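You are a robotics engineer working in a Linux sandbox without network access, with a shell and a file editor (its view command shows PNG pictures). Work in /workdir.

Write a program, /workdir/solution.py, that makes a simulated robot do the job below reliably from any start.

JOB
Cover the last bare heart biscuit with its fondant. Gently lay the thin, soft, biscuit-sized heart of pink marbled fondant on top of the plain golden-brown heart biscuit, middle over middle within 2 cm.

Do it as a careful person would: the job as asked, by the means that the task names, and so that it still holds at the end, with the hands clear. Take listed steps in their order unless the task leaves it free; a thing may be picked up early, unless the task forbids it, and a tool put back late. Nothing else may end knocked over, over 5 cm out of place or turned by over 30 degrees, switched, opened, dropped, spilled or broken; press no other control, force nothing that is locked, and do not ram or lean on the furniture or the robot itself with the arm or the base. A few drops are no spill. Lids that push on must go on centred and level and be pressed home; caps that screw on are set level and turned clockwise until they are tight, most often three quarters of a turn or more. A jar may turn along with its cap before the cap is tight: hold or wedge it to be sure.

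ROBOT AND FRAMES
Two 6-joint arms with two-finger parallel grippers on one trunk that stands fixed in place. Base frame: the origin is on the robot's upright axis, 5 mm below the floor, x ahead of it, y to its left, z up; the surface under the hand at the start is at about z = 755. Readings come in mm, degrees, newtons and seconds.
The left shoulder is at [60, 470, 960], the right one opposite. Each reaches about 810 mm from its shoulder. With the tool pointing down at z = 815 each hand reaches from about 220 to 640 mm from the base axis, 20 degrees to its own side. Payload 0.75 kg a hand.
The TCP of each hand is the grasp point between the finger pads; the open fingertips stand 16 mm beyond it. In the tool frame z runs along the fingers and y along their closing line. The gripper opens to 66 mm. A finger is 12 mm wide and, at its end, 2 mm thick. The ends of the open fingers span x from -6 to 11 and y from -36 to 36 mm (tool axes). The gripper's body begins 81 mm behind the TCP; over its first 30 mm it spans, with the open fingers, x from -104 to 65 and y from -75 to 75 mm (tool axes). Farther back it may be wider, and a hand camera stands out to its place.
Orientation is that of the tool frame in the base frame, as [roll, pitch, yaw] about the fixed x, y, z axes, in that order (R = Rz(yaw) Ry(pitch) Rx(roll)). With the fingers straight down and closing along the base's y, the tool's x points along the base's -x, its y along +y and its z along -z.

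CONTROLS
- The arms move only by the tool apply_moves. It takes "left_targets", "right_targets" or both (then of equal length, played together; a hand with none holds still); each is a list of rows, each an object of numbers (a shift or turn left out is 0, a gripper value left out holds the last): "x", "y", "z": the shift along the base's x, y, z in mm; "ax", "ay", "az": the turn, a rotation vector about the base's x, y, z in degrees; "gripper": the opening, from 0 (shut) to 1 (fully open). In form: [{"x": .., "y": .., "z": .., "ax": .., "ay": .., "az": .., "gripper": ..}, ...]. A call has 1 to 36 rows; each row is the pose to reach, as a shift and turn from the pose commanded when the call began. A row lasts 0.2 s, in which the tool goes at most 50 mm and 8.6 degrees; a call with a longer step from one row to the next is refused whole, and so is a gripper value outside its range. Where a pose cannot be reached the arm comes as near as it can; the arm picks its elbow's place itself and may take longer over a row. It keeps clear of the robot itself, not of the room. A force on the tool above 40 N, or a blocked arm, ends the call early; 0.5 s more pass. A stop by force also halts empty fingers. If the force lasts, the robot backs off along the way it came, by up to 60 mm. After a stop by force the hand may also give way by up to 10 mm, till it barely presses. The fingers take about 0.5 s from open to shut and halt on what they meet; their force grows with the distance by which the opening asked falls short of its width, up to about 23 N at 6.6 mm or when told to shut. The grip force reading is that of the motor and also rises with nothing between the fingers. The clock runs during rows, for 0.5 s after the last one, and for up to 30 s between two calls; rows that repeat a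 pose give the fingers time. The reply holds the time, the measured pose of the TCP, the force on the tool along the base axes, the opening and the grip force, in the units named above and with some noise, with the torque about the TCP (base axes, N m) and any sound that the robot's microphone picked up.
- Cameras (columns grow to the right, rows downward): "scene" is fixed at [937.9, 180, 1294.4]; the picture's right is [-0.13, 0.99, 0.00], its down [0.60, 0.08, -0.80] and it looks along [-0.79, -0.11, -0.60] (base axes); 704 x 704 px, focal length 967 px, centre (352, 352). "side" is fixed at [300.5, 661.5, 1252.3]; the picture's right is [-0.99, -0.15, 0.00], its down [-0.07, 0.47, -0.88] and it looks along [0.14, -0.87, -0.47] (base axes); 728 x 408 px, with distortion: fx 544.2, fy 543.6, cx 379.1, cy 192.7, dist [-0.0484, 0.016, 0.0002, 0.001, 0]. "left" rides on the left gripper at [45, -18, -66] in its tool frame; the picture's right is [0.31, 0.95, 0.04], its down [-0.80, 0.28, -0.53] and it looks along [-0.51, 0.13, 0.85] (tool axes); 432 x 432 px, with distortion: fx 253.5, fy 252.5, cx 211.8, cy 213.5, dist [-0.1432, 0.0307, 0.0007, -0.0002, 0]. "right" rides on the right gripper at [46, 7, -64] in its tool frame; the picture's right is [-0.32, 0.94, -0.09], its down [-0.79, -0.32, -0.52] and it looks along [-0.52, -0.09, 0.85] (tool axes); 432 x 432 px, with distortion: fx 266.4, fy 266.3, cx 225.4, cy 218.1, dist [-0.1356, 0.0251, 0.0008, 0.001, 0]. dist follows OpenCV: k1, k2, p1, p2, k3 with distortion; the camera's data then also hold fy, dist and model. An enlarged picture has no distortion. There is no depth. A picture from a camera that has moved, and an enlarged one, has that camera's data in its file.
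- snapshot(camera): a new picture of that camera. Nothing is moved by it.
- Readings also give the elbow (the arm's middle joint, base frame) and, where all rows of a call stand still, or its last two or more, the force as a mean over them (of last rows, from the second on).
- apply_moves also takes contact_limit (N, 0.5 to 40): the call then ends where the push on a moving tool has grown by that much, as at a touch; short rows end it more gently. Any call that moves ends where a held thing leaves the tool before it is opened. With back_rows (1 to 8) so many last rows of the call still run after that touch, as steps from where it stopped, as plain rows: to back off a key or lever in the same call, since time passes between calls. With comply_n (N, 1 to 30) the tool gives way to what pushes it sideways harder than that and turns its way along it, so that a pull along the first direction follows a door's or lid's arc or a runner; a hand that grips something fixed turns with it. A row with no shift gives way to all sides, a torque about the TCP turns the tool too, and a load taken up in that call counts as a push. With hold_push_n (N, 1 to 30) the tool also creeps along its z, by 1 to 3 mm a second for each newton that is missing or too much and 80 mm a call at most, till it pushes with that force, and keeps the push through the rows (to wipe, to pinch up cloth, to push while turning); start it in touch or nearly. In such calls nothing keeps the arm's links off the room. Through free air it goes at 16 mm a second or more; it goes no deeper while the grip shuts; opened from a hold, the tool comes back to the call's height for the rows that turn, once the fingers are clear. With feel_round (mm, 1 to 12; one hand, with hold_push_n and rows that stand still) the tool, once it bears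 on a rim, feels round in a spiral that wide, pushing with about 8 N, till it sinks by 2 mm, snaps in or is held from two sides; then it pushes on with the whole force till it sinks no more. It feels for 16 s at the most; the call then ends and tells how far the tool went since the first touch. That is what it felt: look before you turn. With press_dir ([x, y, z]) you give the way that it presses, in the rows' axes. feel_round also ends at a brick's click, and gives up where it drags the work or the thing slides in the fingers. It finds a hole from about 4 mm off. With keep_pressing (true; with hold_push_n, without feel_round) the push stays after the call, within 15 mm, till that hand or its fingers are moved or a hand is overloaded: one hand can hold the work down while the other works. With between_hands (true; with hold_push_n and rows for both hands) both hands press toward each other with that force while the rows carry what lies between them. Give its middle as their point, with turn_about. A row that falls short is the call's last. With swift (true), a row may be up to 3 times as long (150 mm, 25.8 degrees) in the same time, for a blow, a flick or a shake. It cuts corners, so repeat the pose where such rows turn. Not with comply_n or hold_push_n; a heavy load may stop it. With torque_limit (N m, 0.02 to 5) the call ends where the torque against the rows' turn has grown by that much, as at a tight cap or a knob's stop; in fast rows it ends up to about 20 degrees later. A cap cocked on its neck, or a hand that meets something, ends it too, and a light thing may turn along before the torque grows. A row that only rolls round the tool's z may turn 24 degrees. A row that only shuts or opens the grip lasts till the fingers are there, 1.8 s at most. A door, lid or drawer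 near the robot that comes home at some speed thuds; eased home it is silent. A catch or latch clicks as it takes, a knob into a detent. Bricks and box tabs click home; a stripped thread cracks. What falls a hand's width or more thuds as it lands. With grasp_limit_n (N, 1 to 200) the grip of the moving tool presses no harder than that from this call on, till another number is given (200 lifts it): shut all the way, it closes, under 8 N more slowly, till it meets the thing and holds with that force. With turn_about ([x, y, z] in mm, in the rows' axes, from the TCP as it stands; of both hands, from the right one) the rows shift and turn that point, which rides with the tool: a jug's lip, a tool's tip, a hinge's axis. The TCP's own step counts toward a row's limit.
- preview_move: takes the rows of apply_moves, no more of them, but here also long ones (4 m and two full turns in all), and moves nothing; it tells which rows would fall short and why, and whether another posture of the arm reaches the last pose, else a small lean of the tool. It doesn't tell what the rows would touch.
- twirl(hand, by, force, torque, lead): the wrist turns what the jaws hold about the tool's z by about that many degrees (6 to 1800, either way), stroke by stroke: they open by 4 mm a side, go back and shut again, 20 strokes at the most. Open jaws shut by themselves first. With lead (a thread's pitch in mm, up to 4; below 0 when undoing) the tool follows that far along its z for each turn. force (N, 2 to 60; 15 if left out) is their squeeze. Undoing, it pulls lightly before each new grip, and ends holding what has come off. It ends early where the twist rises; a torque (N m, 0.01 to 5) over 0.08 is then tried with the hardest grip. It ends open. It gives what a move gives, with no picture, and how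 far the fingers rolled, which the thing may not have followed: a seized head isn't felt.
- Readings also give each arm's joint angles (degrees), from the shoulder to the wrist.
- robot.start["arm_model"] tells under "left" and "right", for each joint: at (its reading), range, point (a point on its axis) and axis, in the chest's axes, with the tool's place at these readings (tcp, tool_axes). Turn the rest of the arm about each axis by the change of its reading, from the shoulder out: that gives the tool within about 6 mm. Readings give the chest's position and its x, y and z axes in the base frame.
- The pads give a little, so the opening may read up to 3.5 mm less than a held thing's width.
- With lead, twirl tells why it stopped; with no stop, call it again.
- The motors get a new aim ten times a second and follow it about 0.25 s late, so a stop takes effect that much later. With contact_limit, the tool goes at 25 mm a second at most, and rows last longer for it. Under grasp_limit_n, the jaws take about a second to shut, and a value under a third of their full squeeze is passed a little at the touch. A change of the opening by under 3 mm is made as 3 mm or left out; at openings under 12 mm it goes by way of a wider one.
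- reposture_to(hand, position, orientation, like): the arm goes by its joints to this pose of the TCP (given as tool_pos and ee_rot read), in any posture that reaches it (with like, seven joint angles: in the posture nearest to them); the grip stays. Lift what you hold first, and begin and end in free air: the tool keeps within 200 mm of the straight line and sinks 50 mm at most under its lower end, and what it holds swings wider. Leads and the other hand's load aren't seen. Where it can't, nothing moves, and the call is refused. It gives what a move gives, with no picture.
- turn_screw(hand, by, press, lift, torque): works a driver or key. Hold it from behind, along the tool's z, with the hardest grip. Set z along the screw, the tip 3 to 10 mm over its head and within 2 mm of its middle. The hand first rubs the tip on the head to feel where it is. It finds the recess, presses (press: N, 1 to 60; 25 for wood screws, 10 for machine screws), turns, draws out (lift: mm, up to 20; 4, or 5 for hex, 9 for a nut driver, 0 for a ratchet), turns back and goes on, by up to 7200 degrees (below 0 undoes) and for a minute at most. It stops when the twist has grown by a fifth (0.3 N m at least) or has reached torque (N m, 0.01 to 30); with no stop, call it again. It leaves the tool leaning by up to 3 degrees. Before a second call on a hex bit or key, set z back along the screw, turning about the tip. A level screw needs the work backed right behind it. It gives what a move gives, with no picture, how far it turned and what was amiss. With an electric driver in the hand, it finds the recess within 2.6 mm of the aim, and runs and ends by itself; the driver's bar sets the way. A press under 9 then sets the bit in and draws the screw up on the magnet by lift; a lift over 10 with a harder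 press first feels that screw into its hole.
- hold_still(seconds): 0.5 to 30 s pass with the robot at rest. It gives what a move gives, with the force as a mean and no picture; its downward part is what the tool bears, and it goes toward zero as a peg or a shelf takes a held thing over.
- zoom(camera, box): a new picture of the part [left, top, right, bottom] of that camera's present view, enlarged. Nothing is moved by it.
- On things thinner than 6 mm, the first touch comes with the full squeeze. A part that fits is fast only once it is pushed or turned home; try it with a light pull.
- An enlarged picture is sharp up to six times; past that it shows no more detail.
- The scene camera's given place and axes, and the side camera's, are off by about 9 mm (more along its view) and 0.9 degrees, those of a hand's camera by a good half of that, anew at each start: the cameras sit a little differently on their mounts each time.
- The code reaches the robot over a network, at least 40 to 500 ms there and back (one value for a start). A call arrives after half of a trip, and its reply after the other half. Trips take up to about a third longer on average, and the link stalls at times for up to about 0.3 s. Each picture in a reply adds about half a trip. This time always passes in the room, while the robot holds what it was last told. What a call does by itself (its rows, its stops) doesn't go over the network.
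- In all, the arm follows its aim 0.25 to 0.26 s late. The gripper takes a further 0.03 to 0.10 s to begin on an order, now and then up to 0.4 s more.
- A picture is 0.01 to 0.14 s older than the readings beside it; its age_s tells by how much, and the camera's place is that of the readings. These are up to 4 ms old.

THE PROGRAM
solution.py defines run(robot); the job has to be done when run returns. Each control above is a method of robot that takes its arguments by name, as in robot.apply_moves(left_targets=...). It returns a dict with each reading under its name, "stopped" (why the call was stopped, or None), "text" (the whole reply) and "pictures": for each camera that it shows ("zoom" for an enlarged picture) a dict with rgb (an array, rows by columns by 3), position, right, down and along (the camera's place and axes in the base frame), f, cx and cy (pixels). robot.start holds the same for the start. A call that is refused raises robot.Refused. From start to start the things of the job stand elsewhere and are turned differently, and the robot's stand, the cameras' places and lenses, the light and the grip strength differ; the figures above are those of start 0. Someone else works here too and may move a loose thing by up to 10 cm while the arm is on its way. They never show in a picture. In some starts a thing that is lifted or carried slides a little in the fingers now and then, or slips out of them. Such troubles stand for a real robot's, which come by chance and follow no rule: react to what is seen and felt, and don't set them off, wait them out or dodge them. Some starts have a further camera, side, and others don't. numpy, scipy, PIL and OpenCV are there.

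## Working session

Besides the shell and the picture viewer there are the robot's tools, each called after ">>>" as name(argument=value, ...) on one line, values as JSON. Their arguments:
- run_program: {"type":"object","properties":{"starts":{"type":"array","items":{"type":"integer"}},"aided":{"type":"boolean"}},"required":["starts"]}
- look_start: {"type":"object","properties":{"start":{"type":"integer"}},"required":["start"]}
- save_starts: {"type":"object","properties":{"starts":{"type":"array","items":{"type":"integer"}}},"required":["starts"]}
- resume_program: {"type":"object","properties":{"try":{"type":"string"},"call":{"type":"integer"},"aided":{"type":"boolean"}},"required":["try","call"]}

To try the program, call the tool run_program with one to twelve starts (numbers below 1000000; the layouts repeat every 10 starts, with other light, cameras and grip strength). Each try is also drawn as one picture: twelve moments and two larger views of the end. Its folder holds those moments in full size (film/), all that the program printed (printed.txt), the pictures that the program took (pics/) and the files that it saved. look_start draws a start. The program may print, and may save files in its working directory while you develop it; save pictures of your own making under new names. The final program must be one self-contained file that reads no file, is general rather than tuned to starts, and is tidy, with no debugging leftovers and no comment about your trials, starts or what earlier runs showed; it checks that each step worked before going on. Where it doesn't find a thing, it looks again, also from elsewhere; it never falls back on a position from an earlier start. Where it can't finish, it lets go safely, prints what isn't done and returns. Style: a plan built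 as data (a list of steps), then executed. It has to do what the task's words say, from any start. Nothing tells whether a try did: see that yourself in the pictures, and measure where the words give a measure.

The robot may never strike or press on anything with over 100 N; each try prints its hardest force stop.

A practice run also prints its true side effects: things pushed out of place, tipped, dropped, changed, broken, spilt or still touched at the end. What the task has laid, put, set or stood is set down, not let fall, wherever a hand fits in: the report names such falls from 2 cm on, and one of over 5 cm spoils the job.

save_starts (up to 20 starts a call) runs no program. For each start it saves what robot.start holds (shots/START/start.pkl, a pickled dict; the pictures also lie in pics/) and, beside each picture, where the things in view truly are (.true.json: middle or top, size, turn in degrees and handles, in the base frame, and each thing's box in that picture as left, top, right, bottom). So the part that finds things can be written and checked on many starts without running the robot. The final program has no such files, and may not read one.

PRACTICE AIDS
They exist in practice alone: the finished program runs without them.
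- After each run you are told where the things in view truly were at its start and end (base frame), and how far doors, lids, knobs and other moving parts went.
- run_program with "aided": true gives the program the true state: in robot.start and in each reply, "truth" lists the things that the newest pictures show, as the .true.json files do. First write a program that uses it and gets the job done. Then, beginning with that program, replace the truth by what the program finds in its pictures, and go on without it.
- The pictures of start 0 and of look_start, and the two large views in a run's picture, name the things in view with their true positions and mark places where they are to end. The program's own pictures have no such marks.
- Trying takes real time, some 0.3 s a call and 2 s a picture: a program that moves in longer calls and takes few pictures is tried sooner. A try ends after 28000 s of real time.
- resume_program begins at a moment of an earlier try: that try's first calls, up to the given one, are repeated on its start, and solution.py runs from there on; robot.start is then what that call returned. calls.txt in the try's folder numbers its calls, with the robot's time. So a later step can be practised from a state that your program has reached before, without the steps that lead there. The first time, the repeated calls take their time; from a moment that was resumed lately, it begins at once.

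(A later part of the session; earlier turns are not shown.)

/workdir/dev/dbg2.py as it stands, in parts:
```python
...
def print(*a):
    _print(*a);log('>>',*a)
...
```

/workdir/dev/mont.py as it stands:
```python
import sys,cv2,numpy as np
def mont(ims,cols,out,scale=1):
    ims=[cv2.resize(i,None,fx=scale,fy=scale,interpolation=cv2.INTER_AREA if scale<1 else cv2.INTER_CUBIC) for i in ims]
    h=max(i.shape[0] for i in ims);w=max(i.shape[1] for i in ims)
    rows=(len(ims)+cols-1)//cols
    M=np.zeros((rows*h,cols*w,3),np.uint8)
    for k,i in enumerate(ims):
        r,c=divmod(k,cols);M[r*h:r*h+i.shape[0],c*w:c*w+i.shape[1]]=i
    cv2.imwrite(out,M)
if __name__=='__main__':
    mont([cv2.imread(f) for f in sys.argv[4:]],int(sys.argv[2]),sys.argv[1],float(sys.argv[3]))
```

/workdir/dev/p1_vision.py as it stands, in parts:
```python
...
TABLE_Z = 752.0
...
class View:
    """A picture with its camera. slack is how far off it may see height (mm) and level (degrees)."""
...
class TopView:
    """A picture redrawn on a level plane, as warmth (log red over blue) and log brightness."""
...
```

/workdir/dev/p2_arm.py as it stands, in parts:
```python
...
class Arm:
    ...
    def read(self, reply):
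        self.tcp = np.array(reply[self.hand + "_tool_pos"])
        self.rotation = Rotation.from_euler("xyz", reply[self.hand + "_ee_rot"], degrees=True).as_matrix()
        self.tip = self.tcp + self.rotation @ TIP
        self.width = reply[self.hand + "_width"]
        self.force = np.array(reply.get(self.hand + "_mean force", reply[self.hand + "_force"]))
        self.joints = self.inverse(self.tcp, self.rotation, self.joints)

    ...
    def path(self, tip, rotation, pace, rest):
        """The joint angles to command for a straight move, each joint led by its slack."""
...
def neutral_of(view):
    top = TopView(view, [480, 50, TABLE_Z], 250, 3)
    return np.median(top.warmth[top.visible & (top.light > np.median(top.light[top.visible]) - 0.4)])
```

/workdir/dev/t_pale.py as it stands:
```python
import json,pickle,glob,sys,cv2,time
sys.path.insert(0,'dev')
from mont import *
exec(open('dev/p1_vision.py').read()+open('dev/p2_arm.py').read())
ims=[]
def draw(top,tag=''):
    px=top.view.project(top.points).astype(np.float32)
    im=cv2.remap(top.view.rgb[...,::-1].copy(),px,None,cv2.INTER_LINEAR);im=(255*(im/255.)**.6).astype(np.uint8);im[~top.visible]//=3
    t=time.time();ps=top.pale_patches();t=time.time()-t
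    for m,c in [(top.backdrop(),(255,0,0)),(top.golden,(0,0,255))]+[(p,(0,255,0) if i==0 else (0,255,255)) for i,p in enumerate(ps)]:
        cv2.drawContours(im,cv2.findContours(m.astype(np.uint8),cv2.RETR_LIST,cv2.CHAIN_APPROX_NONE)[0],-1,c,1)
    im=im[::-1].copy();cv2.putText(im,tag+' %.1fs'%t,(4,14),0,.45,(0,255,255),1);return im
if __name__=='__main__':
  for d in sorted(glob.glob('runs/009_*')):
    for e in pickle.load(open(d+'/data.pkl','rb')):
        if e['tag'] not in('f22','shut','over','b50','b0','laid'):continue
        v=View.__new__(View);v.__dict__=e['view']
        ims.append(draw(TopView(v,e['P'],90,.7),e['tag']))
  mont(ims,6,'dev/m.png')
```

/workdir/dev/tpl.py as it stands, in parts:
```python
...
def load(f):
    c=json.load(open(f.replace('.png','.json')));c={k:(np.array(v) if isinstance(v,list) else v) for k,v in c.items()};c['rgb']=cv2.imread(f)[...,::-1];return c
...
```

View /workdir/start0/pics/000_scene.png

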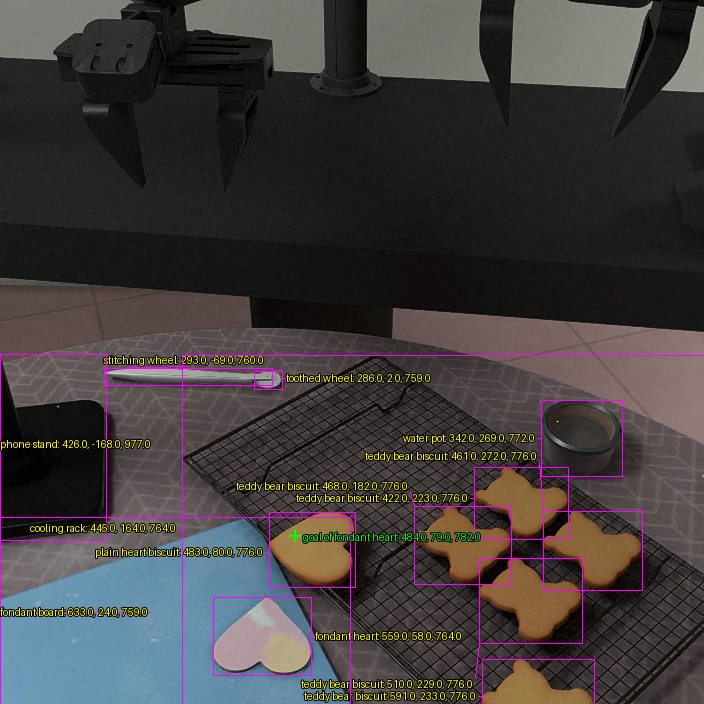

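```bash
cd /workdir && ls runs | tail -20; cat dev/l.py; cat dev/v.py; python3 dev/l.py '012_*' '^(?!   t)' | cut -c1-220 | head -150
```

```text
008_start18
008_start19
008_start4
009_start0
009_start2
009_start4
010_start18
010_start4
010_start5
010_start7
011_start18
011_start4
011_start5
011_start7
012_start1
012_start4
012_start5
012_start6
012_start7
012_start9
import sys,glob,re
# compact log: l.py runglob [keep-regex]
for d in sorted(glob.glob('/workdir/runs/'+sys.argv[1])):
    print('==',d.split('/')[-1]);L=open(d+'/log.txt').read().splitlines();t=[]
    for l in L+['']:
        if l.startswith('   t'): t.append(l.split());continue
        if t:
            o='touch '+' '.join('%s/%s'%(x[1],x[5]) for x in t[-7:])+' n=%d trail %s'%(len(t),t[-1][3]);t=[]
            if len(sys.argv)<3 or re.search(sys.argv[2],o):print(o)
        if l and (len(sys.argv)<3 or re.search(sys.argv[2],l)):print(l[:150].replace('.0 ',' '))
import sys;sys.path.insert(0,'/workdir/dev')
from mont import *
import glob,os
# v.py runglob picglob size cols [slice]
ds=sorted(glob.glob('/workdir/runs/'+sys.argv[1]));size=int(sys.argv[3]);cols=int(sys.argv[4])
ims=[]
for d in ds:
  fs=sorted(f for g in sys.argv[2].split(',') for f in glob.glob(d+'/'+(g if '/' in g else 'pics/*'+g+'*')+'.png') if '/000_' not in f)
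  if len(sys.argv)>5: fs=eval('fs['+sys.argv[5]+']') if ':' in sys.argv[5] else [fs[int(i)] for i in sys.argv[5].split(',') if -len(fs)<=int(i)<len(fs)]
  for f in fs:
    i=cv2.imread(f);k=size/max(i.shape);i=cv2.resize(i,None,fx=k,fy=k,interpolation=cv2.INTER_AREA)
    i=(255*(i/255.)**float(os.environ.get('GA',0.8))).astype(np.uint8)
    cv2.putText(i,os.path.basename(d).replace('start','')+' '+os.path.basename(f)[:-4],(4,14),0,.45,(0,255,255),1);ims.append(i)
mont(ims,cols,'/workdir/dev/m.png');print(len(ims))
== 012_start1
survey [448 -192 762.0] [567.7 -8.1 747.1] [503.3 24.2 768.1]
left (40 20)
right (38 30)
right (38 30)
search None (432 432 3) None
search None (704 704 3) [567.6 -8.3 746.7]
F [572.7 -3 761.0] -174.1 1.00 0.99 2447.0
search None (432 432 3) None
search None (704 704 3) [567.7 -8.2 746.8]
F [572.8 -3.1 761.0] -174.2 1.00 0.99 2447.0
search None (432 432 3) None
search None (704 704 3) [567.7 -8.2 746.9]
F [572.7 -3 761.0] -174.2 1.00 0.99 2449.0
search None (432 432 3) None
search None (704 704 3) [567.7 -8.2 746.8]
F [572.8 -3.1 761.0] -174.2 1.00 0.99 2447.0
search None (432 432 3) None
search None (704 704 3) [567.6 -8.2 746.9]
F [572.7 -3 761.0] -174 1.00 0.99 2449.0
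search None (432 432 3) None
search None (704 704 3) [567.6 -8.3 746.7]
F [572.7 -3.1 761.0] -174.2 1.00 0.99 2446.0
search None (432 432 3) None
search None (704 704 3) [567.6 -8.2 746.8]
F [572.7 -3 761.0] -174.2 1.00 0.99 2448.0
search None (432 432 3) None
search None (704 704 3) [567.6 -8.2 746.7]
F [572.7 -3.1 761.0] -174.2 1.00 0.99 2446.0
search None (432 432 3) None
search None (704 704 3) [567.7 -8.1 747.0]
F [572.7 -3 761.0] -174.2 1.00 0.99 2449.0
>> sight the fondant: the fondant doesn't stay in one place
left (40 20)
right (42 30)
left (40 20)
F [577.5 9.8 741.6] -175.5 1.00 0.92 1670.5
F [581.2 8.5 742.0] -175.8 0.86 0.98 2389.2
F [580.3 9.9 743.3] -175.2 0.89 0.92 2512.0
touch 2.3/7.0 2.5/6.8 1.8/8.5 1.6/8.7 1.5/8.1 1.1/8.9 0.7/9.3 n=11 trail 6.0
pinched -48 [-0.8 4.4 0.0] 0.00 lean 41.2 twist 136.1
SPY lifted TRUE ((578 -3 787.0) 802 770.0)(503 31 761.0) tip [586 7.7 794.9]
holds 0.18
viewpoint 0.61
holds 0.18
B None [-1.2 -1.4 0.3]
viewpoint 0.55
holds 0.24
B None [1.1 -0.8 3.1]
viewpoint 0.56
holds 0.11
B ([511.7 37.6 758.4] -169.2 0.81 0.94 [8.4 13.4 -0.1]) [2.6 1.8 1.9]
roll -62 lean 18 left -0.31 [1.1 -6.1 36.7]
SPY rolled TRUE ((508 27 773.0) 797 765.0)(504 32 761.0) tip [512.8 31.6 795.1]
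holds 0.02
track [-4.5 1.5 0.0] 0.47 0.00
touch 8.1/4.3 5.4/4.3 4.8/4.7 4.0/4.9 4.0/4.9 3.5/5.7 3.0/6.1 n=8 trail 3.8
SPY down [1.3 -1.9 3.0] TRUE ((505 35 766.0) 768 765.0)(504 32 761.0) tip [512.5 35.2 763.9]
SPY open TRUE ((504 39 766.0) 768 765.0)(504 32 761.0) tip [514 31.8 765.7]
RESULT miss 8.9 [-0.3 8.9 2.5] shift [-0.8 0.8 0.0] 0.00 yaw -108.6 agree 0.96 area 2528.8
>> done
== 012_start4
survey [452 -188 762.0] [586.4 16.2 743.4] [507.2 47 757.0]
left (38 16)
right (52 36)
left (38 16)
F [582.4 7.3 759.2] -175.6 0.83 1.00 2512.0
F [583.2 8.3 759.3] -175.4 0.92 1.00 2586.0
F [583.2 8.8 759.3] -175.4 0.92 1.00 2589.2
touch 3.1/5.9 2.0/6.0 2.1/6.6 1.9/6.8 1.5/7.5 1.2/7.7 0.8/8.9 n=12 trail 6.4
pinched 18 [-4.1 2.2 0.0] 0.00 lean 41.1 twist 136.1
SPY lifted TRUE ((584 5 804.0) 812 797.0)(500 38 769.0) tip [588.4 4.6 812.5]
holds 0.40
viewpoint 0.66
holds 0.28
B ([502.9 38.4 769.8] -60.6 0.69 0.95 [-4.3 -8.6 -4.9]) [3.4 -0.1 4.0]
roll -107 lean 18 left 0.26 [2.2 -8.2 39.6]
SPY rolled TRUE ((505 30 779.0) 807 767.0)(500 38 769.0) tip [505.2 30.2 809.4]
holds 0.63
track [-1.5 2.2 0.0] 0.34 0.00
touch 7.3/4.1 7.4/5.1 6.1/5.5 5.6/5.1 5.1/5.7 5.0/5.7 4.4/6.2 n=7 trail 3.6
SPY down [-0.5 -1.1 4.4] TRUE ((510 30 773.0) 778 770.0)(500 38 769.0) tip [502.6 43.9 776.7]
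SPY open TRUE ((509 30 773.0) 781 768.0)(500 38 769.0) tip [507.6 41.3 778.6]
RESULT miss 13.4 [6.5 -11.7 2.5] shift [0 -0.8 0.0] 0.00 yaw -70.4 agree 0.82 area 2553.8
>> inspect the result: the fondant isn't middle over middle on the biscuit
left (20 16)
right (32 32)
left (20 16)
F [505.7 27.2 775.1] -129.7 0.75 0.91 2462.2
F [506 28.3 775.0] -129.8 0.72 0.71 2394.2
F [506.3 28.5 774.9] -130 0.67 0.92 2351.0
touch 5.1/5.2 3.7/5.0 3.1/4.9 2.7/5.8 2.6/6.4 2.1/6.2 1.5/7.3 n=15 trail 5.6
pinched 0.00 [-3.3 5.1 0.0] 0.30 lean 21.3 twist -175.3
SPY lifted TRUE ((519 42 772.0) 778 765.0)(500 38 769.0) tip [511.5 21.8 814.8]
holds 0.95
>> sight the biscuit: the fondant isn't in the fingers
left (20 16)
right (30 32)
left (20 16)
F [514.4 41.1 775.8] -162.1 0.58 0.69 2304.0
F [514.7 42.8 775.6] -161.3 0.53 0.56 2296.8
F [514.3 43 775.6] 59.4 0.50 0.64 2273.2
touch 3.0/4.9 1.7/5.0 1.2/5.7 0.8/5.7 0.2/6.7 0.2/7.0 -0.1/7.3 n=14 trail 5.6
pinched 0.00 [1.2 0.8 0.0] 0.00 lean 18.3 twist 12.6
SPY lifted TRUE ((516 39 799.0) 812 786.0)(500 38 769.0) tip [511.2 42.8 808.0]
holds 0.23
viewpoint 0.71
holds 0.52
B ([503.7 38.4 768.1] -61.2 0.86 0.89 [2.2 -2.3 -6.5]) [1.9 -1.1 2.8]
roll 122 lean 18 left 0.28 [15.1 -1.1 41.3]
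SPY rolled TRUE ((519 34 797.0) 816 780.0)(500 38 769.0) tip [518.8 37.3 809.4]
holds 0.10
track [-2.2 0.8 0.0] 0.75 0.00
touch 6.8/7.1 6.6/7.4 6.3/8.2 6.1/8.2 5.9/8.7 5.6/10.0 5.5/10.6 n=10 trail 7.7
SPY down [1.3 -2.3 5.5] TRUE ((503 32 774.0) 782 767.0)(500 38 769.0) tip [502.6 38.2 776.1]
SPY open TRUE ((503 29 774.0) 782 767.0)(501 38 769.0) tip [505.1 32.2 777.9]
RESULT miss 12.8 [0.1 -12.8 2.5] shift [0 0.8 0.0] 0.00 yaw 166.8 agree 0.61 area 2664.5
>> inspect the result: the fondant isn't middle over middle on the biscuit
left (18 16)
right (30 32)
left (18 16)
F [501.5 27 775.4] 106 0.50 0.48 2773.0
F [503.3 27.8 773.4] 106.5 0.47 0.65 2576.2
F [503.3 27.5 773.3] 103 0.67 0.67 2670.2
F [503.6 28.1 773.4] 103.1 0.69 0.68 2665.0
touch 4.8/5.2 4.2/5.5 3.5/6.2 3.3/6.6 3.1/7.2 3.1/7.3 2.6/8.3 n=12 trail 5.5
pinched -18 [-4 1.5 0.0] 0.00 lean 20.5 twist 57.6
SPY lifted TRUE ((503 30 803.0) 814 790.0)(501 38 769.0) tip [506.8 29.5 809.9]
holds 0.00
viewpoint 0.72
holds 0.25
B ([504.7 37.5 768.0] -61.3 0.94 0.90 [3.3 -1.6 -6.6]) [-1.4 -1.7 1.4]
roll 149 lean 18 left -0.52 [15.7 -6.1 40.3]
SPY rolled TRUE ((539 17 766.0) 807 758.0)(517 52 769.0) tip [520.5 31.4 808.3]
holds 1.00
>> lay the fondant: the fondant isn't in the fingers
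>> not done
== 012_start5
survey [468 -216 762.0] [607.6 -42.5 754.7] [575.2 22.4 769.9]
left (None 36)
right (42 44)
right (42 44)
F [596 -26.9 762.5] 177.2 0.92 1.00 2756.8
F [596.7 -28 761.7] 177.2 0.94 1.00 2652.8
F [596.7 -28.5 761.9] 176.8 0.94 1.00 2729.5
touch 2.4/5.7 1.6/7.1 1.4/6.1 1.8/5.0 0.9/7.5 0.6/7.3 -0.0/9.6 n=13 trail 6.1
pinched 12 [-3.6 -3.5 0.0] 0.00 lean 43.1 twist 66.8
SPY lifted TRUE ((601 -31 809.0) 818 800.0)(566 29 772.0) tip [602 -25.2 817.6]
holds 0.00
viewpoint 0.71
```

```bash
cd /workdir && cat dev/t_v.py; python3 dev/t_v.py '012_start1' sight_fondant 0:2; grep -n "" runs/012_start1/moves.txt | head -12 | cut -c1-200
```

```text
import sys;sys.path.insert(0,'dev')
from t_pale import *
ims=[]
for d in sorted(glob.glob('runs/'+sys.argv[1])):
    es=[e for e in pickle.load(open(d+'/data.pkl','rb')) if e['tag'] in sys.argv[2].split(',')]
    for e in eval('es['+sys.argv[3]+']'):
        v=View.__new__(View);v.__dict__=e['view'];P=e['F'] if e['tag'] in('sight_fondant','pinch') else e['B'][0]
        top=TopView(v,P,90,.7);hs=fit_patches(top,BISCUIT,top.golden_patches())
        if len(sys.argv)>4: ims.append(cv2.resize((255*(v.rgb[...,::-1]/255.)**.6).astype(np.uint8),(258,258)))
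        ims.append(draw(top,d[-2:]+' '+e['tag'][:7]+(' %.2f %.2f'%(hs[0].seen,hs[0].agree) if hs else '')))
mont(ims,6,'dev/m.png')
1:l travel 10 [219.2 250.0 995.2] F [9.6 -10.4 5.3] 15.1 q [-15.2 115.6 -0.2 79.1] lag [-0.6 0.9 0.4 -0.8] +-++-- 65.9
2:r travel 6 [337.5 -50.5 930.2] F [-11.7 -18.1 -5.0] 22.1 q [33.3 63.0 -0.1 85.3] lag [0.8 -0.7 0.5 0.3] ++-+++ 65.9
3:r travel 7 [421.5 -15.8 883.3] F [-13.7 -15.9 -1.9] 21.1 q [61.9 18.6 -0.1 100.5] lag [1.7 -2.9 -0.0 1.5] -+---- 65.9
4:r travel 11 [532.5 -23.3 835.0] F [15.8 20.3 -4.4] 26.1 q [46.4 65.7 -27.2 36.9] lag [-1.8 -0.3 -0.8 0.0] --+--+ 18.1
5:r travel 3 [531.8 -20.6 834.1] F [16.3 18.5 -5.2] 25.2 q [44.9 71.2 -36.8 29.9] lag [-1.8 -0.5 -0.6 0.7] +-+--+ 18.1
6:r travel 2 [529.9 -20.2 835.4] F [-1.5 -2.1 -8.7] 9.1 q [44.7 71.1 -36.5 30.6] lag [-1.6 -1.4 -0.4 1.2] +--++- 18.1
7:r travel 2 [531.4 -19.8 837.0] F [-4.2 -5.5 4.2] 8.1 q [44.8 71.0 -37.4 30.6] lag [1.0 -1.3 0.1 0.6] ++---+ 18.1
8:r travel 2 [528.7 -23.1 830.0] F [2.2 3.3 4.6] 6.1 q [44.8 71.9 -35.8 30.0] lag [1.1 -1.3 -0.3 1.2] -+++-- 18.1
9:r travel 2 [530.6 -20.3 835.5] F [-12.3 -16.2 2.3] 20.5 q [44.9 70.8 -36.6 31.0] lag [1.1 -1.9 -0.6 1.3] ++--++ 18.1
10:r travel 2 [530.2 -20.1 833.0] F [2.1 6.1 4.4] 7.8 q [45.0 71.1 -36.7 30.4] lag [1.0 -1.1 -0.5 0.9] -++--+ 18.1
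11:r travel 2 [530.2 -20.4 834.6] F [12.5 14.8 -8.0] 21.0 q [44.8 71.0 -36.2 30.5] lag [-1.4 -1.1 -0.6 1.5] --+++- 18.1
12:r travel 2 [531.2 -23.1 833.2] F [-4.7 -5.1 3.4] 7.7 q [44.9 71.1 -37.3 31.0] lag [1.1 -1.1 -0.2 1.0] -++-++ 18.1
```

View /workdir/dev/m.png

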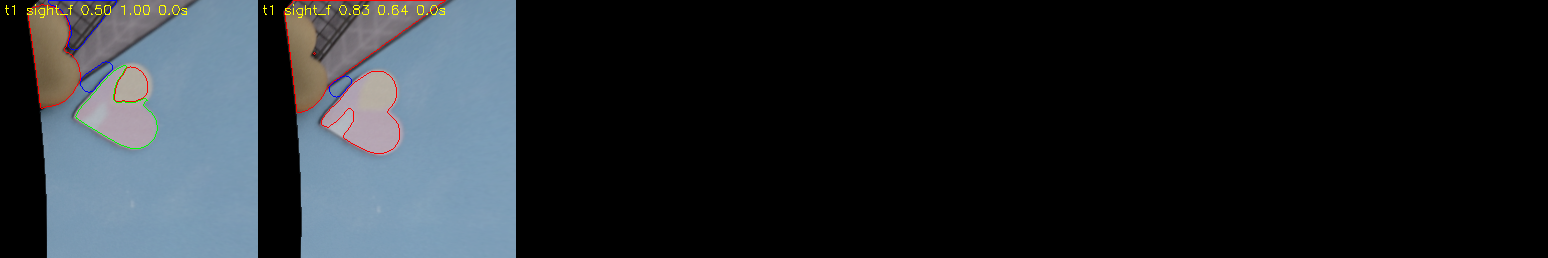

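```bash
cd /workdir && cat dev/t_pale.py dev/t_survey.py dev/mont.py; cat > dev/t_neut.py <<'E'
import sys,pickle;sys.path.insert(0,'dev')
exec(open('dev/p1_vision.py').read());exec(open('dev/p2_arm.py').read())
for s in range(20):
    st=pickle.load(open(f'shots/{s}/start.pkl','rb'));o=[]
    for c in ('scene','side','left','right'):
        if c not in st['pictures']: o.append(' '*30);continue
        v=View(st['pictures'][c]);top=TopView(v,[480,50,TABLE_Z],250,3)
        w=top.warmth[top.visible&(top.light>np.median(top.light[top.visible])-0.8)]
        h,e=np.histogram(w,np.arange(-1.5,1.6,.04));h=ndimage.gaussian_filter1d(h.astype(float),1.5)
        pk=[i for i in range(1,len(h)-1) if h[i]>h[i-1] and h[i]>=h[i+1] and h[i]>h.max()*.015]
        o.append(('%5.2f|'%neutral_of(v)+' '.join('%.2f'%(e[i]+.02) for i in pk)).ljust(30))
    print(s,*o)
E
python3 dev/t_neut.py
```

```text
import json,pickle,glob,sys,cv2,time
sys.path.insert(0,'dev')
from mont import *
exec(open('dev/p1_vision.py').read()+open('dev/p2_arm.py').read())
ims=[]
def draw(top,tag=''):
    px=top.view.project(top.points).astype(np.float32)
    im=cv2.remap(top.view.rgb[...,::-1].copy(),px,None,cv2.INTER_LINEAR);im=(255*(im/255.)**.6).astype(np.uint8);im[~top.visible]//=3
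    t=time.time();ps=top.pale_patches();t=time.time()-t
    for m,c in [(top.backdrop(),(255,0,0)),(top.golden,(0,0,255))]+[(p,(0,255,0) if i==0 else (0,255,255)) for i,p in enumerate(ps)]:
        cv2.drawContours(im,cv2.findContours(m.astype(np.uint8),cv2.RETR_LIST,cv2.CHAIN_APPROX_NONE)[0],-1,c,1)
    im=im[::-1].copy();cv2.putText(im,tag+' %.1fs'%t,(4,14),0,.45,(0,255,255),1);return im
if __name__=='__main__':
  for d in sorted(glob.glob('runs/009_*')):
    for e in pickle.load(open(d+'/data.pkl','rb')):
        if e['tag'] not in('f22','shut','over','b50','b0','laid'):continue
        v=View.__new__(View);v.__dict__=e['view']
        ims.append(draw(TopView(v,e['P'],90,.7),e['tag']))
  mont(ims,6,'dev/m.png')
import json,pickle,sys,time
exec(open('dev/p1_vision.py').read()+open('dev/p2_arm.py').read()+open('dev/p3_job.py').read())
np.set_printoptions(precision=0,suppress=True)
class R:
    def snapshot(s,camera): return s.start
for i in range(20):
    r=R();r.start=pickle.load(open(f'shots/{i}/start.pkl','rb'))
    T={t['name']:t for t in json.load(open(f'shots/{i}/pics/000_scene.true.json'))['things']}
    t=time.time();j=Job(r);j.survey()
    print(i,j.fondant.middle-T['fondant heart']['centre'],middle_at(j.fondant,761)-T['fondant heart']['centre'],[[(lambda r:r if r is None else round(np.degrees(np.arccos(-r[2,2]))))(j.posture(a,h.middle)) for h in(j.fondant,j.biscuit)] for a in j.arms],'%.1fs'%(time.time()-t))
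import sys,cv2,numpy as np
def mont(ims,cols,out,scale=1):
    ims=[cv2.resize(i,None,fx=scale,fy=scale,interpolation=cv2.INTER_AREA if scale<1 else cv2.INTER_CUBIC) for i in ims]
    h=max(i.shape[0] for i in ims);w=max(i.shape[1] for i in ims)
    rows=(len(ims)+cols-1)//cols
    M=np.zeros((rows*h,cols*w,3),np.uint8)
    for k,i in enumerate(ims):
        r,c=divmod(k,cols);M[r*h:r*h+i.shape[0],c*w:c*w+i.shape[1]]=i
    cv2.imwrite(out,M)
if __name__=='__main__':
    mont([cv2.imread(f) for f in sys.argv[4:]],int(sys.argv[2]),sys.argv[1],float(sys.argv[3]))
0  0.10|-0.52 0.12 0.84           0.21|-0.28 0.20 0.88           0.17|-0.44 0.16 0.96           0.25|-0.32 0.28 0.88         
1  0.04|-0.48 0.04 0.72           0.06|-0.40 0.08 0.68           0.06|-0.48 0.04 0.68          -0.52|-0.60 -0.04 0.56        
2  0.02|-0.56 0.00 0.76           0.16|-0.44 0.16 0.88           0.00|-0.56 0.00 0.72           0.09|-0.48 0.08              
3  0.27|-0.40 0.28 1.00           0.15|-0.52 0.16 0.80           0.23|-0.40 0.24 0.92           0.08|-0.52 0.08 0.72         
4  0.18|-0.40 0.20 0.88           0.18|-0.40 0.20 0.96           0.11|-0.48 0.12 0.84           0.11|-0.44 0.12 0.84         
5  0.28|-0.24 0.28 0.92           0.06|-0.52 0.08 0.80           0.16|-0.36 0.16 0.76           0.17|-0.36 0.20              
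6  0.24|-0.36 0.24 0.56 1.04      0.12|-0.48 0.12 0.40 0.88      0.10|-0.40 0.08 0.76           0.10|-0.40 0.12 0.76         
7  0.05|-0.52 0.04 0.72           0.08|-0.48 0.08 0.68           0.16|-0.44 0.16 0.88           0.09|-0.48 0.12              
8  0.16|-0.36 0.16 0.76           0.09|-0.52 0.12 0.80           0.08|-0.52 0.08 0.76           0.13|-0.40 0.12 0.72         
9  0.02|-0.56 0.04 0.60          -0.10|-0.72 -0.08 0.60          0.09|-0.48 0.08 0.68          -0.06|-0.60 -0.04 0.56        
10  0.14|-0.44 0.16 0.72           0.11|-0.44 0.12 0.68           0.09|-0.60 0.08 0.72           0.13|-0.44 0.12 0.68         
11  0.02|-0.56 0.00 0.60           0.17|-0.48 0.16 0.40 0.88      0.25|-0.40 0.24 1.00           0.21|-0.36 0.24              
12  0.08|-0.60 0.08 0.88           0.16|-0.48 0.16 1.00           0.10|0.08 0.80                 0.15|-0.48 0.16 0.92         
13  0.21|-0.40 0.20 0.84           0.12|-0.44 0.12 0.72           0.13|-0.44 0.12 0.68           0.04|-0.48 0.08              
14  0.12|-0.40 0.12 0.72           0.10|-0.36 0.12 0.68           0.09|-0.44 0.08 0.64           0.13|-0.40 0.16              
15  0.17|-0.32 0.16 0.84           0.00|-0.44 0.00 0.68           0.08|-0.44 0.08 0.76           0.19|-0.28 0.20 0.80         
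16  0.16|-0.44 0.16 0.76           0.09|-0.56 0.08 0.64           0.11|-0.44 0.12 0.60           0.02|-0.56 0.04              
17  0.18|-0.44 0.20 0.88           0.07|-0.48 0.08 0.64           0.31|-0.28 0.32 0.96           0.15|-0.40 0.16 0.72         
18  0.15|-0.44 0.16 0.84           0.10|-0.40 0.12 0.72           0.07|-0.44 0.08 0.68           0.13|-0.40 0.16 0.68         
19  0.14|-0.40 0.16 0.72           0.03|-0.56 0.04 0.60           0.15|-0.44 0.16 0.76           0.01|-0.56 0.04 0.64         
```

```bash
cd /workdir && python3 dev/v.py '012_*' zoom 300 5 0:5; python3 dev/l.py '012_start[5679]' 'pinched|SPY|RESULT|roll|>>' | cut -c1-160; grep -il stop runs/01[012]_*/calls.txt; head -5 runs/012_start1/calls.txt
```

```text
30
== 012_start5
pinched 12 [-3.6 -3.5 0.0] 0.00 lean 43.1 twist 66.8
SPY lifted TRUE ((601 -31 809.0) 818 800.0)(566 29 772.0) tip [602 -25.2 817.6]
roll -92 lean 44 left -93.3 [8.8 1.8 43.6]
SPY rolled TRUE ((577 31 811.0) 825 800.0)(566 29 772.0) tip [569.4 39.4 817.0]
SPY down [-1 -1.3 3.5] TRUE ((564 30 779.0) 784 777.0)(566 29 772.0) tip [560.1 40 779.5]
SPY open TRUE ((568 31 778.0) 782 776.0)(566 29 772.0) tip [565 44.7 784.5]
RESULT miss 9.7 [8.2 5.1 2.5] shift [-4.5 -3 0.0] 0.00 yaw -96.5 agree 0.80 area 2731.2
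>> done
== 012_start6
pinched 51 [-4.8 2.4 0.0] 0.00 lean 47.6 twist 134.0
SPY lifted TRUE ((584 -20 807.0) 821 795.0)(448 -19 777.0) tip [595.5 -15.6 825.1]
roll 92 lean 20 left -0.35 [8.4 -2.1 35.7]
SPY rolled TRUE ((453 33 780.0) 811 776.0)(448 -19 777.0) tip [454.1 -31.4 817.5]
SPY down [2.2 -3.4 -0.9] TRUE ((453 33 780.0) 811 776.0)(448 -19 777.0) tip [444.3 -30.5 783.5]
SPY open TRUE ((453 35 779.0) 810 776.0)(447 -17 777.0) tip [447 -34.1 785.7]
RESULT miss 52.6 [1.5 52.6 2.5] shift [-1.5 0.8 0.0] 0.00 yaw -90 agree 0.70 area 1726.2
>> inspect the result: the fondant isn't middle over middle on the biscuit
pinched 0.00 [3.6 -0.1 0.0] 0.00 lean 9.9 twist 1.86
SPY lifted TRUE ((451 36 814.0) 823 807.0)(446 -19 777.0) tip [446.3 30.7 820.5]
roll -99 lean 20 left -0.34 [-0.8 -11.3 37.3]
SPY rolled TRUE ((439 -36 807.0) 828 799.0)(446 -19 777.0) tip [443.2 -38.7 819.1]
SPY down [-0.3 -0.5 2.6] TRUE ((440 -25 782.0) 788 781.0)(446 -19 777.0) tip [445.4 -28.5 786.9]
SPY open TRUE ((440 -23 782.0) 786 781.0)(446 -19 777.0) tip [449.7 -31.7 789.0]
RESULT miss 10 [-10 -0.7 2.5] shift [0.8 -0.8 0.0] 0.00 yaw 3.7 agree 0.34 area 2656.2
>> done
== 012_start7
pinched 9 [-2.2 0.3 0.0] 0.00 lean 38.4 twist 69.8
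SPY lifted TRUE ((586 -33 801.0) 809 791.0)(491 -16 766.0) tip [591.7 -34.6 804.1]
roll -131.9 lean 20 left -0.47 [13.3 1.4 40.5]
SPY rolled TRUE ((516 -13 805.0) 826 788.0)(491 -16 766.0) tip [509.4 -14.6 805.5]
SPY down [-0.8 0.9 0.6] TRUE ((496 -17 774.0) 788 770.0)(491 -15 766.0) tip [489 -15.3 768.1]
SPY open TRUE ((497 -19 773.0) 785 770.0)(491 -17 766.0) tip [490.5 -9.9 769.6]
>> inspect the result: the fondant isn't seen on the biscuit
pinched 0.00 [2.3 -2 0.0] 0.00 lean 10.8 twist 24.5
SPY lifted TRUE ((447 -35 804.0) 812 798.0)(498 -11 766.0) tip [451.2 -45 799.8]
roll -168.9 lean 20 left -8.5 [10.6 10.7 38.3]
SPY rolled TRUE ((508 -6 799.0) 819 779.0)(498 -11 766.0) tip [506.9 -3.4 797.7]
SPY down [0.5 -1 6.2] TRUE ((501 -18 774.0) 790 770.0)(498 -11 766.0) tip [500.2 -13.7 768.1]
SPY open TRUE ((502 -13 773.0) 787 770.0)(499 -11 766.0) tip [499.5 -10.6 769.0]
RESULT miss 7.4 [2.6 -6.9 2.5] shift [0.8 -2.2 0.0] 0.00 yaw 31.6 agree 0.49 area 2644.2
>> done
== 012_start9
pinched 6 [-4.1 -4.9 0.0] 1.70 lean 39.3 twist 80.9
SPY lifted TRUE ((564 -24 804.0) 812 798.0)(441 10 769.0) tip [571.3 -21.4 806.9]
roll 129 lean 14 left 0.42 [6.2 12.1 38.6]
SPY rolled TRUE ((441 27 807.0) 823 795.0)(441 10 769.0) tip [446.1 18.7 805.4]
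SPY down [3.2 3.4 4.8] TRUE ((444 13 779.0) 791 774.0)(441 10 769.0) tip [448.4 5.6 774.2]
SPY open TRUE ((443 14 775.0) 782 773.0)(441 10 769.0) tip [451.6 5.6 775.0]
RESULT miss 8.6 [7.4 4.4 2.5] shift [0 -0.8 0.0] 0.00 yaw -26.4 agree 0.68 area 2590.5
>> done
1 0.2 s snapshot
2 0.6 s snapshot
3 1.4 s snapshot
4 5.3 s apply_moves
5 7.3 s apply_moves
```

View /workdir/dev/m.png

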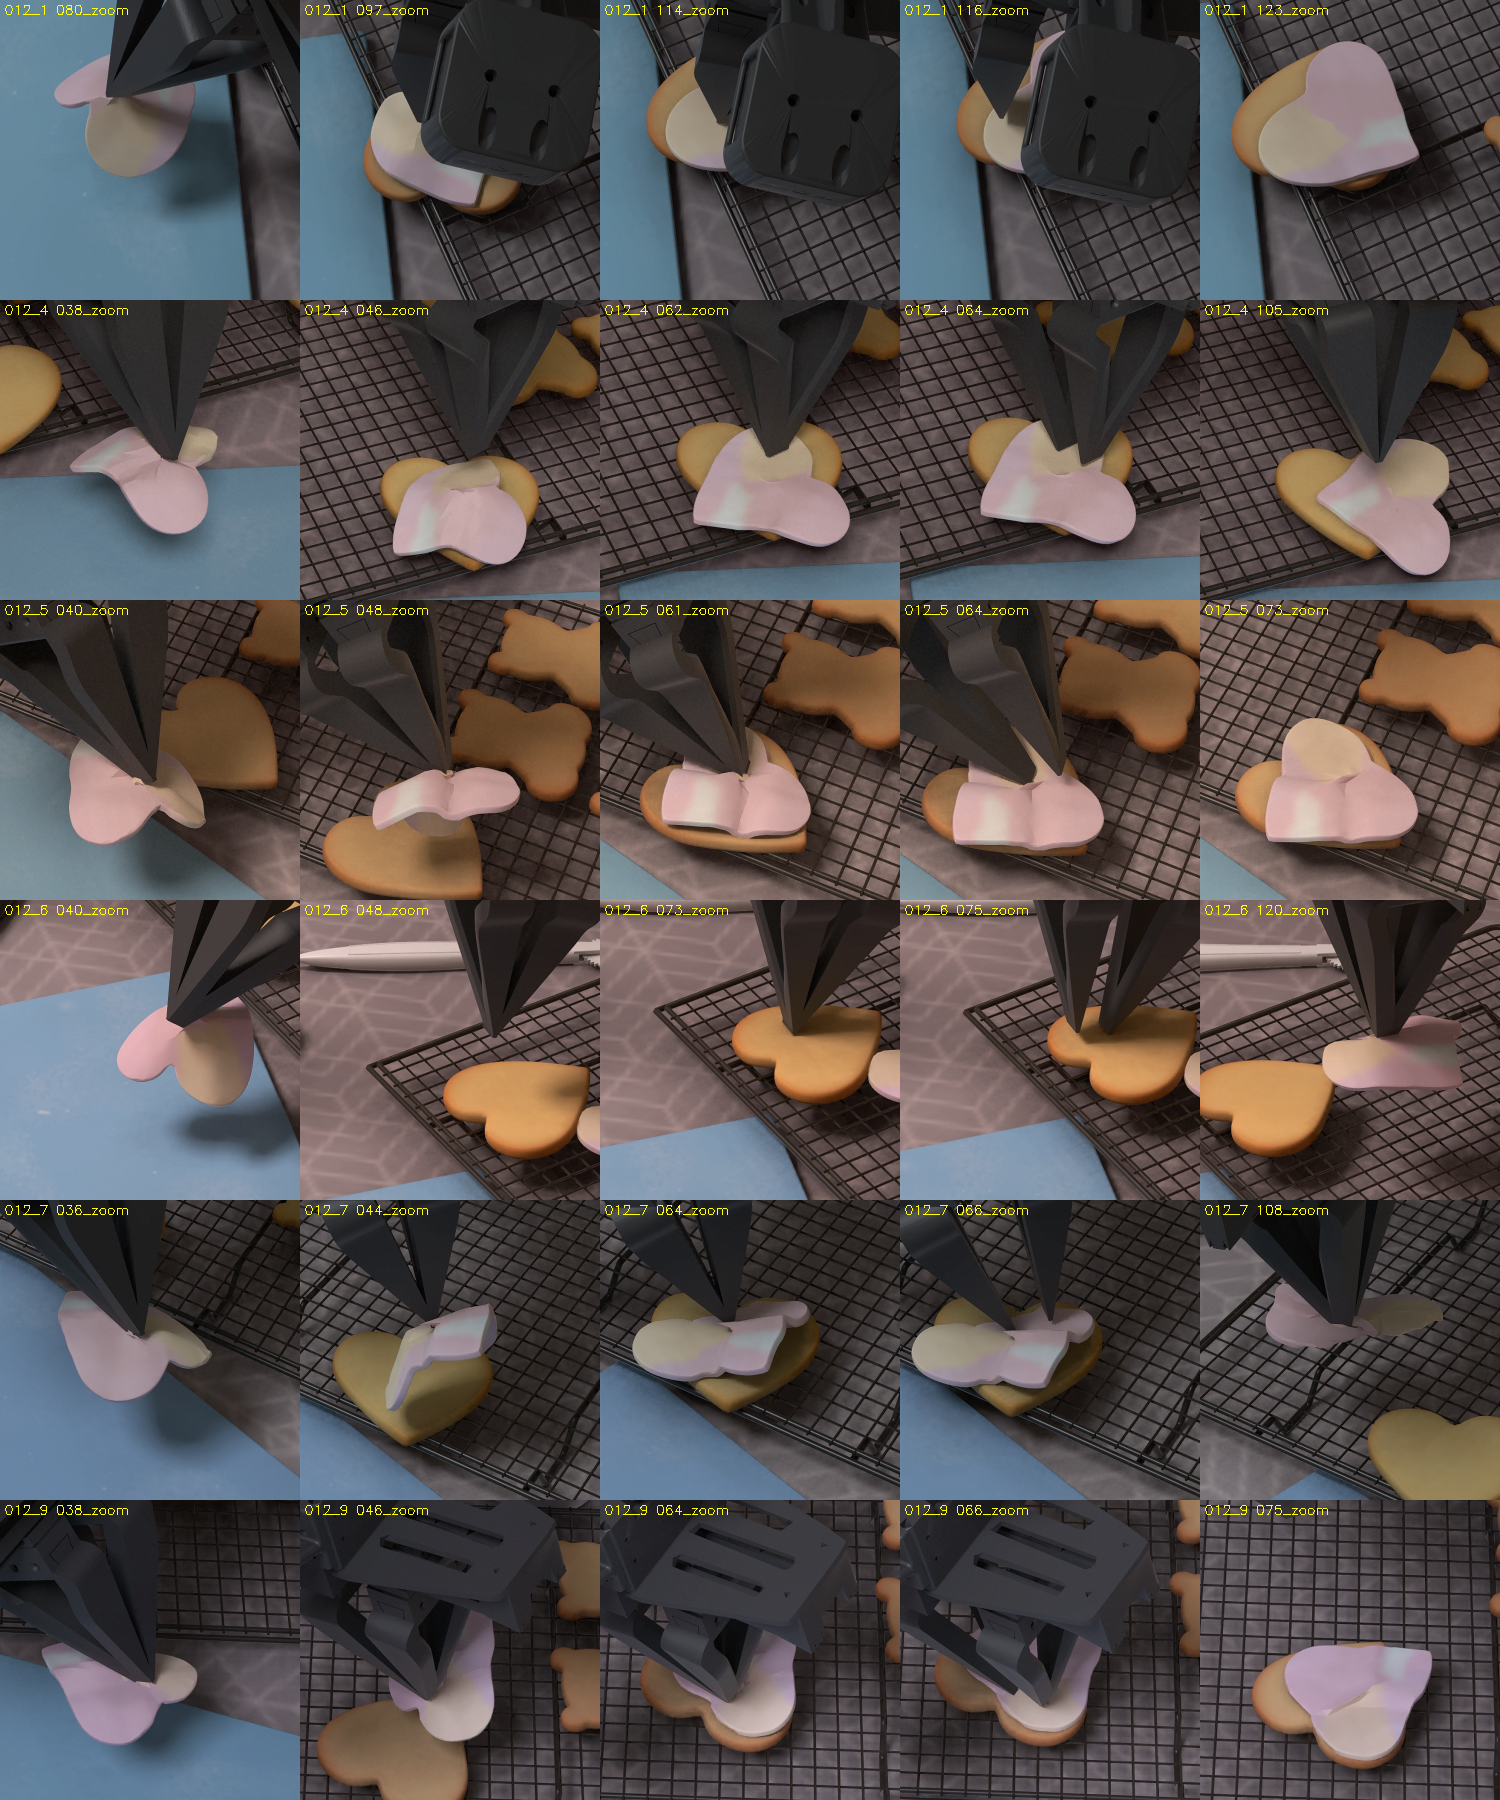

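```bash
cd /workdir && ls dev runs/001_* runs/012_start1 | head -80; ls runs | tr '\n' ' '; grep -n "grip(\|gripper\|grasp_limit" dev/e*.py dev/x*.py dev/exp*.py 2>/dev/null | cut -c1-170 | head -40
```

```text
dev:
col.py
dbg.py
dbg2.py
e1.py
e2.py
e3.py
e4.py
e5.py
e6.py
e7.py
e8.py
fing.py
fing2.py
l.py
lib0.py
m.png
m2.png
mont.py
p1_vision.py
p2_arm.py
p3_job.py
t_neut.py
t_pale.py
t_scene.py
t_stand.py
t_survey.py
t_sw.py
t_tpl.py
t_v.py
tab.py
tpl.pkl
tpl.py
v.py

runs/012_start1:
calls.txt
data.pkl
film
film.png
log.txt
moves.txt
pics
printed.txt
solution.py
002_start0 003_start0 004_start0 005_start0 006_start2 006_start4 006_start6 007_start0 007_start13 008_start0 008_start1 008_start13 008_start18 008_start19 008_start4 009_start0 009_start2 009_start4 010_start18 010_start4 010_start5 010_start7 011_start18 011_start4 011_start5 011_start7 012_start1 012_start4 012_start5 012_start6 012_start7 012_start9 dev/e1.py:18:    r=a.rows([{'gripper':0}]*8,hold_push_n=3,grasp_limit_n=4);print(r['text'])
dev/e3.py:15:        a.rows([{'gripper':g/66}]*3,grasp_limit_n=5,tag='g')
dev/e4.py:14:    a.rows([{'gripper':0}]*3,grasp_limit_n=4,tag='g')
dev/e4.py:23:    a.rows([{'gripper':g/66} for g in (4,8,12,16,20,24,24,24)],tag='g')
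dev/e8.py:53:    a.grip(0,grasp_limit_n=4);a.grip(0);print('w',a.width);look('shut',F)
dev/e8.py:65:    a.grip(PINCH+2);a.grip(PINCH+2);spy('open')ls: cannot access 'runs/001_*': No such file or directory
```

```bash
cd /workdir && cat dev/e3.py; echo ----; cat dev/e4.py; echo ---; grep -h " g \|^g" runs/004_start0/printed.txt runs/005_start0/printed.txt | cut -c1-200 | head -20; python3 dev/v.py '00[45]_*' zoom 250 6
```

```text
def run(robot):
    a=Arm(robot)
    F=np.array(truth(robot.start,'fondant heart')['centre'])
    def look(P,tag,hand=True):
        r=zoom_at(robot,'scene',P+[0,8,0],55); print(tag,truth(r,'fondant heart'))
        if hand: robot.zoom(camera='left',box=[130,80,370,320])
    az=np.degrees(np.arctan2(F[1]-470,F[0]-60))
    R=tool_rot(az,20)
    a.go(F+[0,0,80]-R[:,2]*30,R,g=34)
    a.go(F+[0,0,30]-R[:,2]*16,R)
    a.go(F+[0,0,8]-R[:,2]*16,R)
    for i in range(9): a.shift([0,0,-1.5],hold=2,tag='dn')
    look(F,'touch')
    for g in (28,22,16,0):
        a.rows([{'gripper':g/66}]*3,grasp_limit_n=5,tag='g')
        look(F,'pinch',g in(22,0))
    a.shift([0,0,60],v=5)
    look(F+[0,0,20],'lift')
----
def run(robot):
    a=Arm(robot)
    F=np.array(truth(robot.start,'fondant heart')['centre']);B=np.array(truth(robot.start,'plain heart biscuit')['centre'])
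    def look(P,tag,hand=True):
        r=zoom_at(robot,'scene',P+[0,8,0],55); print(tag,truth(r,'fondant heart'))
        if hand: robot.zoom(camera='left',box=[100,50,400,350])
    az=np.degrees(np.arctan2(F[1]-470,F[0]-60))
    R=tool_rot(az,20)
    a.go(F+[0,0,80]-R[:,2]*30,R,g=22)
    a.go(F+[2,2,30]-R[:,2]*16,R)
    a.go(F+[2,2,8]-R[:,2]*16,R)
    for i in range(10): a.shift([0,0,-1.5],hold=2,tag='dn')
    look(F,'touch')
    a.rows([{'gripper':0}]*3,grasp_limit_n=4,tag='g')
    look(F,'pinch')
    a.shift([0,0,90],v=5)
    look(F+[0,0,50],'lift')
    a.go(B+[0,0,45]-R[:,2]*16,R,v=10)
    look(B+[0,0,30],'over')
    a.go(B+[0,0,25]-R[:,2]*16,R,v=5)
    a.go(B+[0,0,10]-R[:,2]*16,R,v=5)
    look(B,'down')
    a.rows([{'gripper':g/66} for g in (4,8,12,16,20,24,24,24)],tag='g')
    look(B,'open')
    a.shift([0,0,90],v=5)
    look(B,'end')
    robot.hold_still(seconds=5)
    look(B,'end',False)
---
go p 547.6 68.1 868.5 | -179.3 19.5 140.6 |F -20.1 15.1 -0.8 |w 33.8 0.1 |q 39.3 50.4 48.9 0.8 61.2 -0.6 |tau 0.70 2.97 6.40 0.10 4.95 -0.00 
go p 555.9 62.9 808.4 | -179.7 19.8 140.5 |F -18.3 15.2 2.8 |w 33.8 0.0 |q 39.3 57.1 47.8 0.4 55.5 -0.6 |tau -0.09 2.26 5.75 0.04 4.72 0.04 
go p 558.1 59.8 792.3 | 179.8 20.7 140.4 |F 3.4 -2.3 4.5 |w 33.8 0.1 |q 39.5 58.7 48.0 -0.2 52.7 -0.1 |tau -0.20 -3.13 -2.27 0.01 -0.62 -0.02 
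g p 556.1 59.6 777.8 | 179.7 20.7 140.4 |F -5.6 5.3 4.9 |w 25.8 0.1 |q 39.7 59.6 49.0 -0.5 50.7 0.4 |tau -0.33 -1.97 0.21 0.01 0.88 0.03 
g p 556.2 59.6 777.8 | 179.6 20.7 140.4 |F -6.3 6.1 4.0 |w 20.5 0.2 |q 39.7 59.6 49.0 -0.5 50.7 0.4 |tau -0.42 -1.19 0.86 -0.02 1.17 0.02 
g p 556.2 59.7 777.8 | 179.6 20.7 140.4 |F -6.1 5.9 4.2 |w 14.8 0.4 |q 39.7 59.6 49.0 -0.5 50.7 0.4 |tau -0.44 -1.36 0.72 -0.01 1.11 0.03 
g p 556.2 59.7 777.8 | 179.6 20.7 140.4 |F -6.3 6.0 4.1 |w 0.0 5.1 |q 39.7 59.6 49.0 -0.5 50.7 0.4 |tau -0.38 -1.22 0.85 0.01 1.18 0.02 
go p 546.6 68.2 868.1 | -179.4 19.4 140.4 |F -19.5 14.6 -0.2 |w 21.7 0.1 |q 39.3 50.3 49.2 0.8 61.2 -0.6 |tau 0.70 2.78 6.28 0.10 5.01 -0.00 
go p 556.9 62.4 808.8 | -179.7 19.7 140.3 |F -19.2 14.6 2.7 |w 21.7 0.0 |q 39.2 57.4 46.9 0.6 56.1 -0.8 |tau 0.50 2.31 5.76 0.23 4.76 0.10 
go p 560.3 62.1 792.3 | 179.8 21.0 140.5 |F 3.2 -3.1 4.5 |w 21.7 0.1 |q 39.2 58.5 48.3 -0.1 52.3 -0.3 |tau 0.30 -3.19 -2.37 0.13 -0.69 -0.02 
g p 559.7 63.0 777.2 | 179.8 20.9 140.5 |F -4.9 4.5 5.2 |w 0.0 5.2 |q 39.2 59.7 49.0 -0.2 50.5 -0.2 |tau -0.27 -1.83 0.35 0.00 1.21 0.02 
go p 481.5 83.9 846.9 | 179.7 20.7 140.4 |F 15.0 -13.9 -4.2 |w 0.0 4.7 |q 43.0 37.5 77.7 -2.2 44.2 4.8 |tau 0.08 0.53 -4.56 -0.00 -3.09 -0.01 
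go p 481.7 80.0 839.7 | -180.0 22.6 140.5 |F 2.6 -1.1 5.3 |w 0.0 4.5 |q 43.3 37.8 79.3 -2.3 40.4 5.2 |tau -0.50 -2.95 -2.26 -0.27 -0.47 -0.10 
go p 476.8 82.4 801.3 | -179.7 20.0 140.5 |F -1.3 1.3 4.4 |w 0.0 5.3 |q 43.3 41.8 79.4 -1.5 39.0 4.7 |tau -0.12 -2.14 -0.72 0.06 0.12 0.09 
g p 477.5 82.8 801.3 | 180.0 20.2 140.3 |F 2.0 -1.5 -0.6 |w 23.9 0.0 |q 43.3 41.8 79.5 -1.9 38.7 4.8 |tau -0.17 -0.47 -1.06 0.02 -0.82 0.05 
25
```

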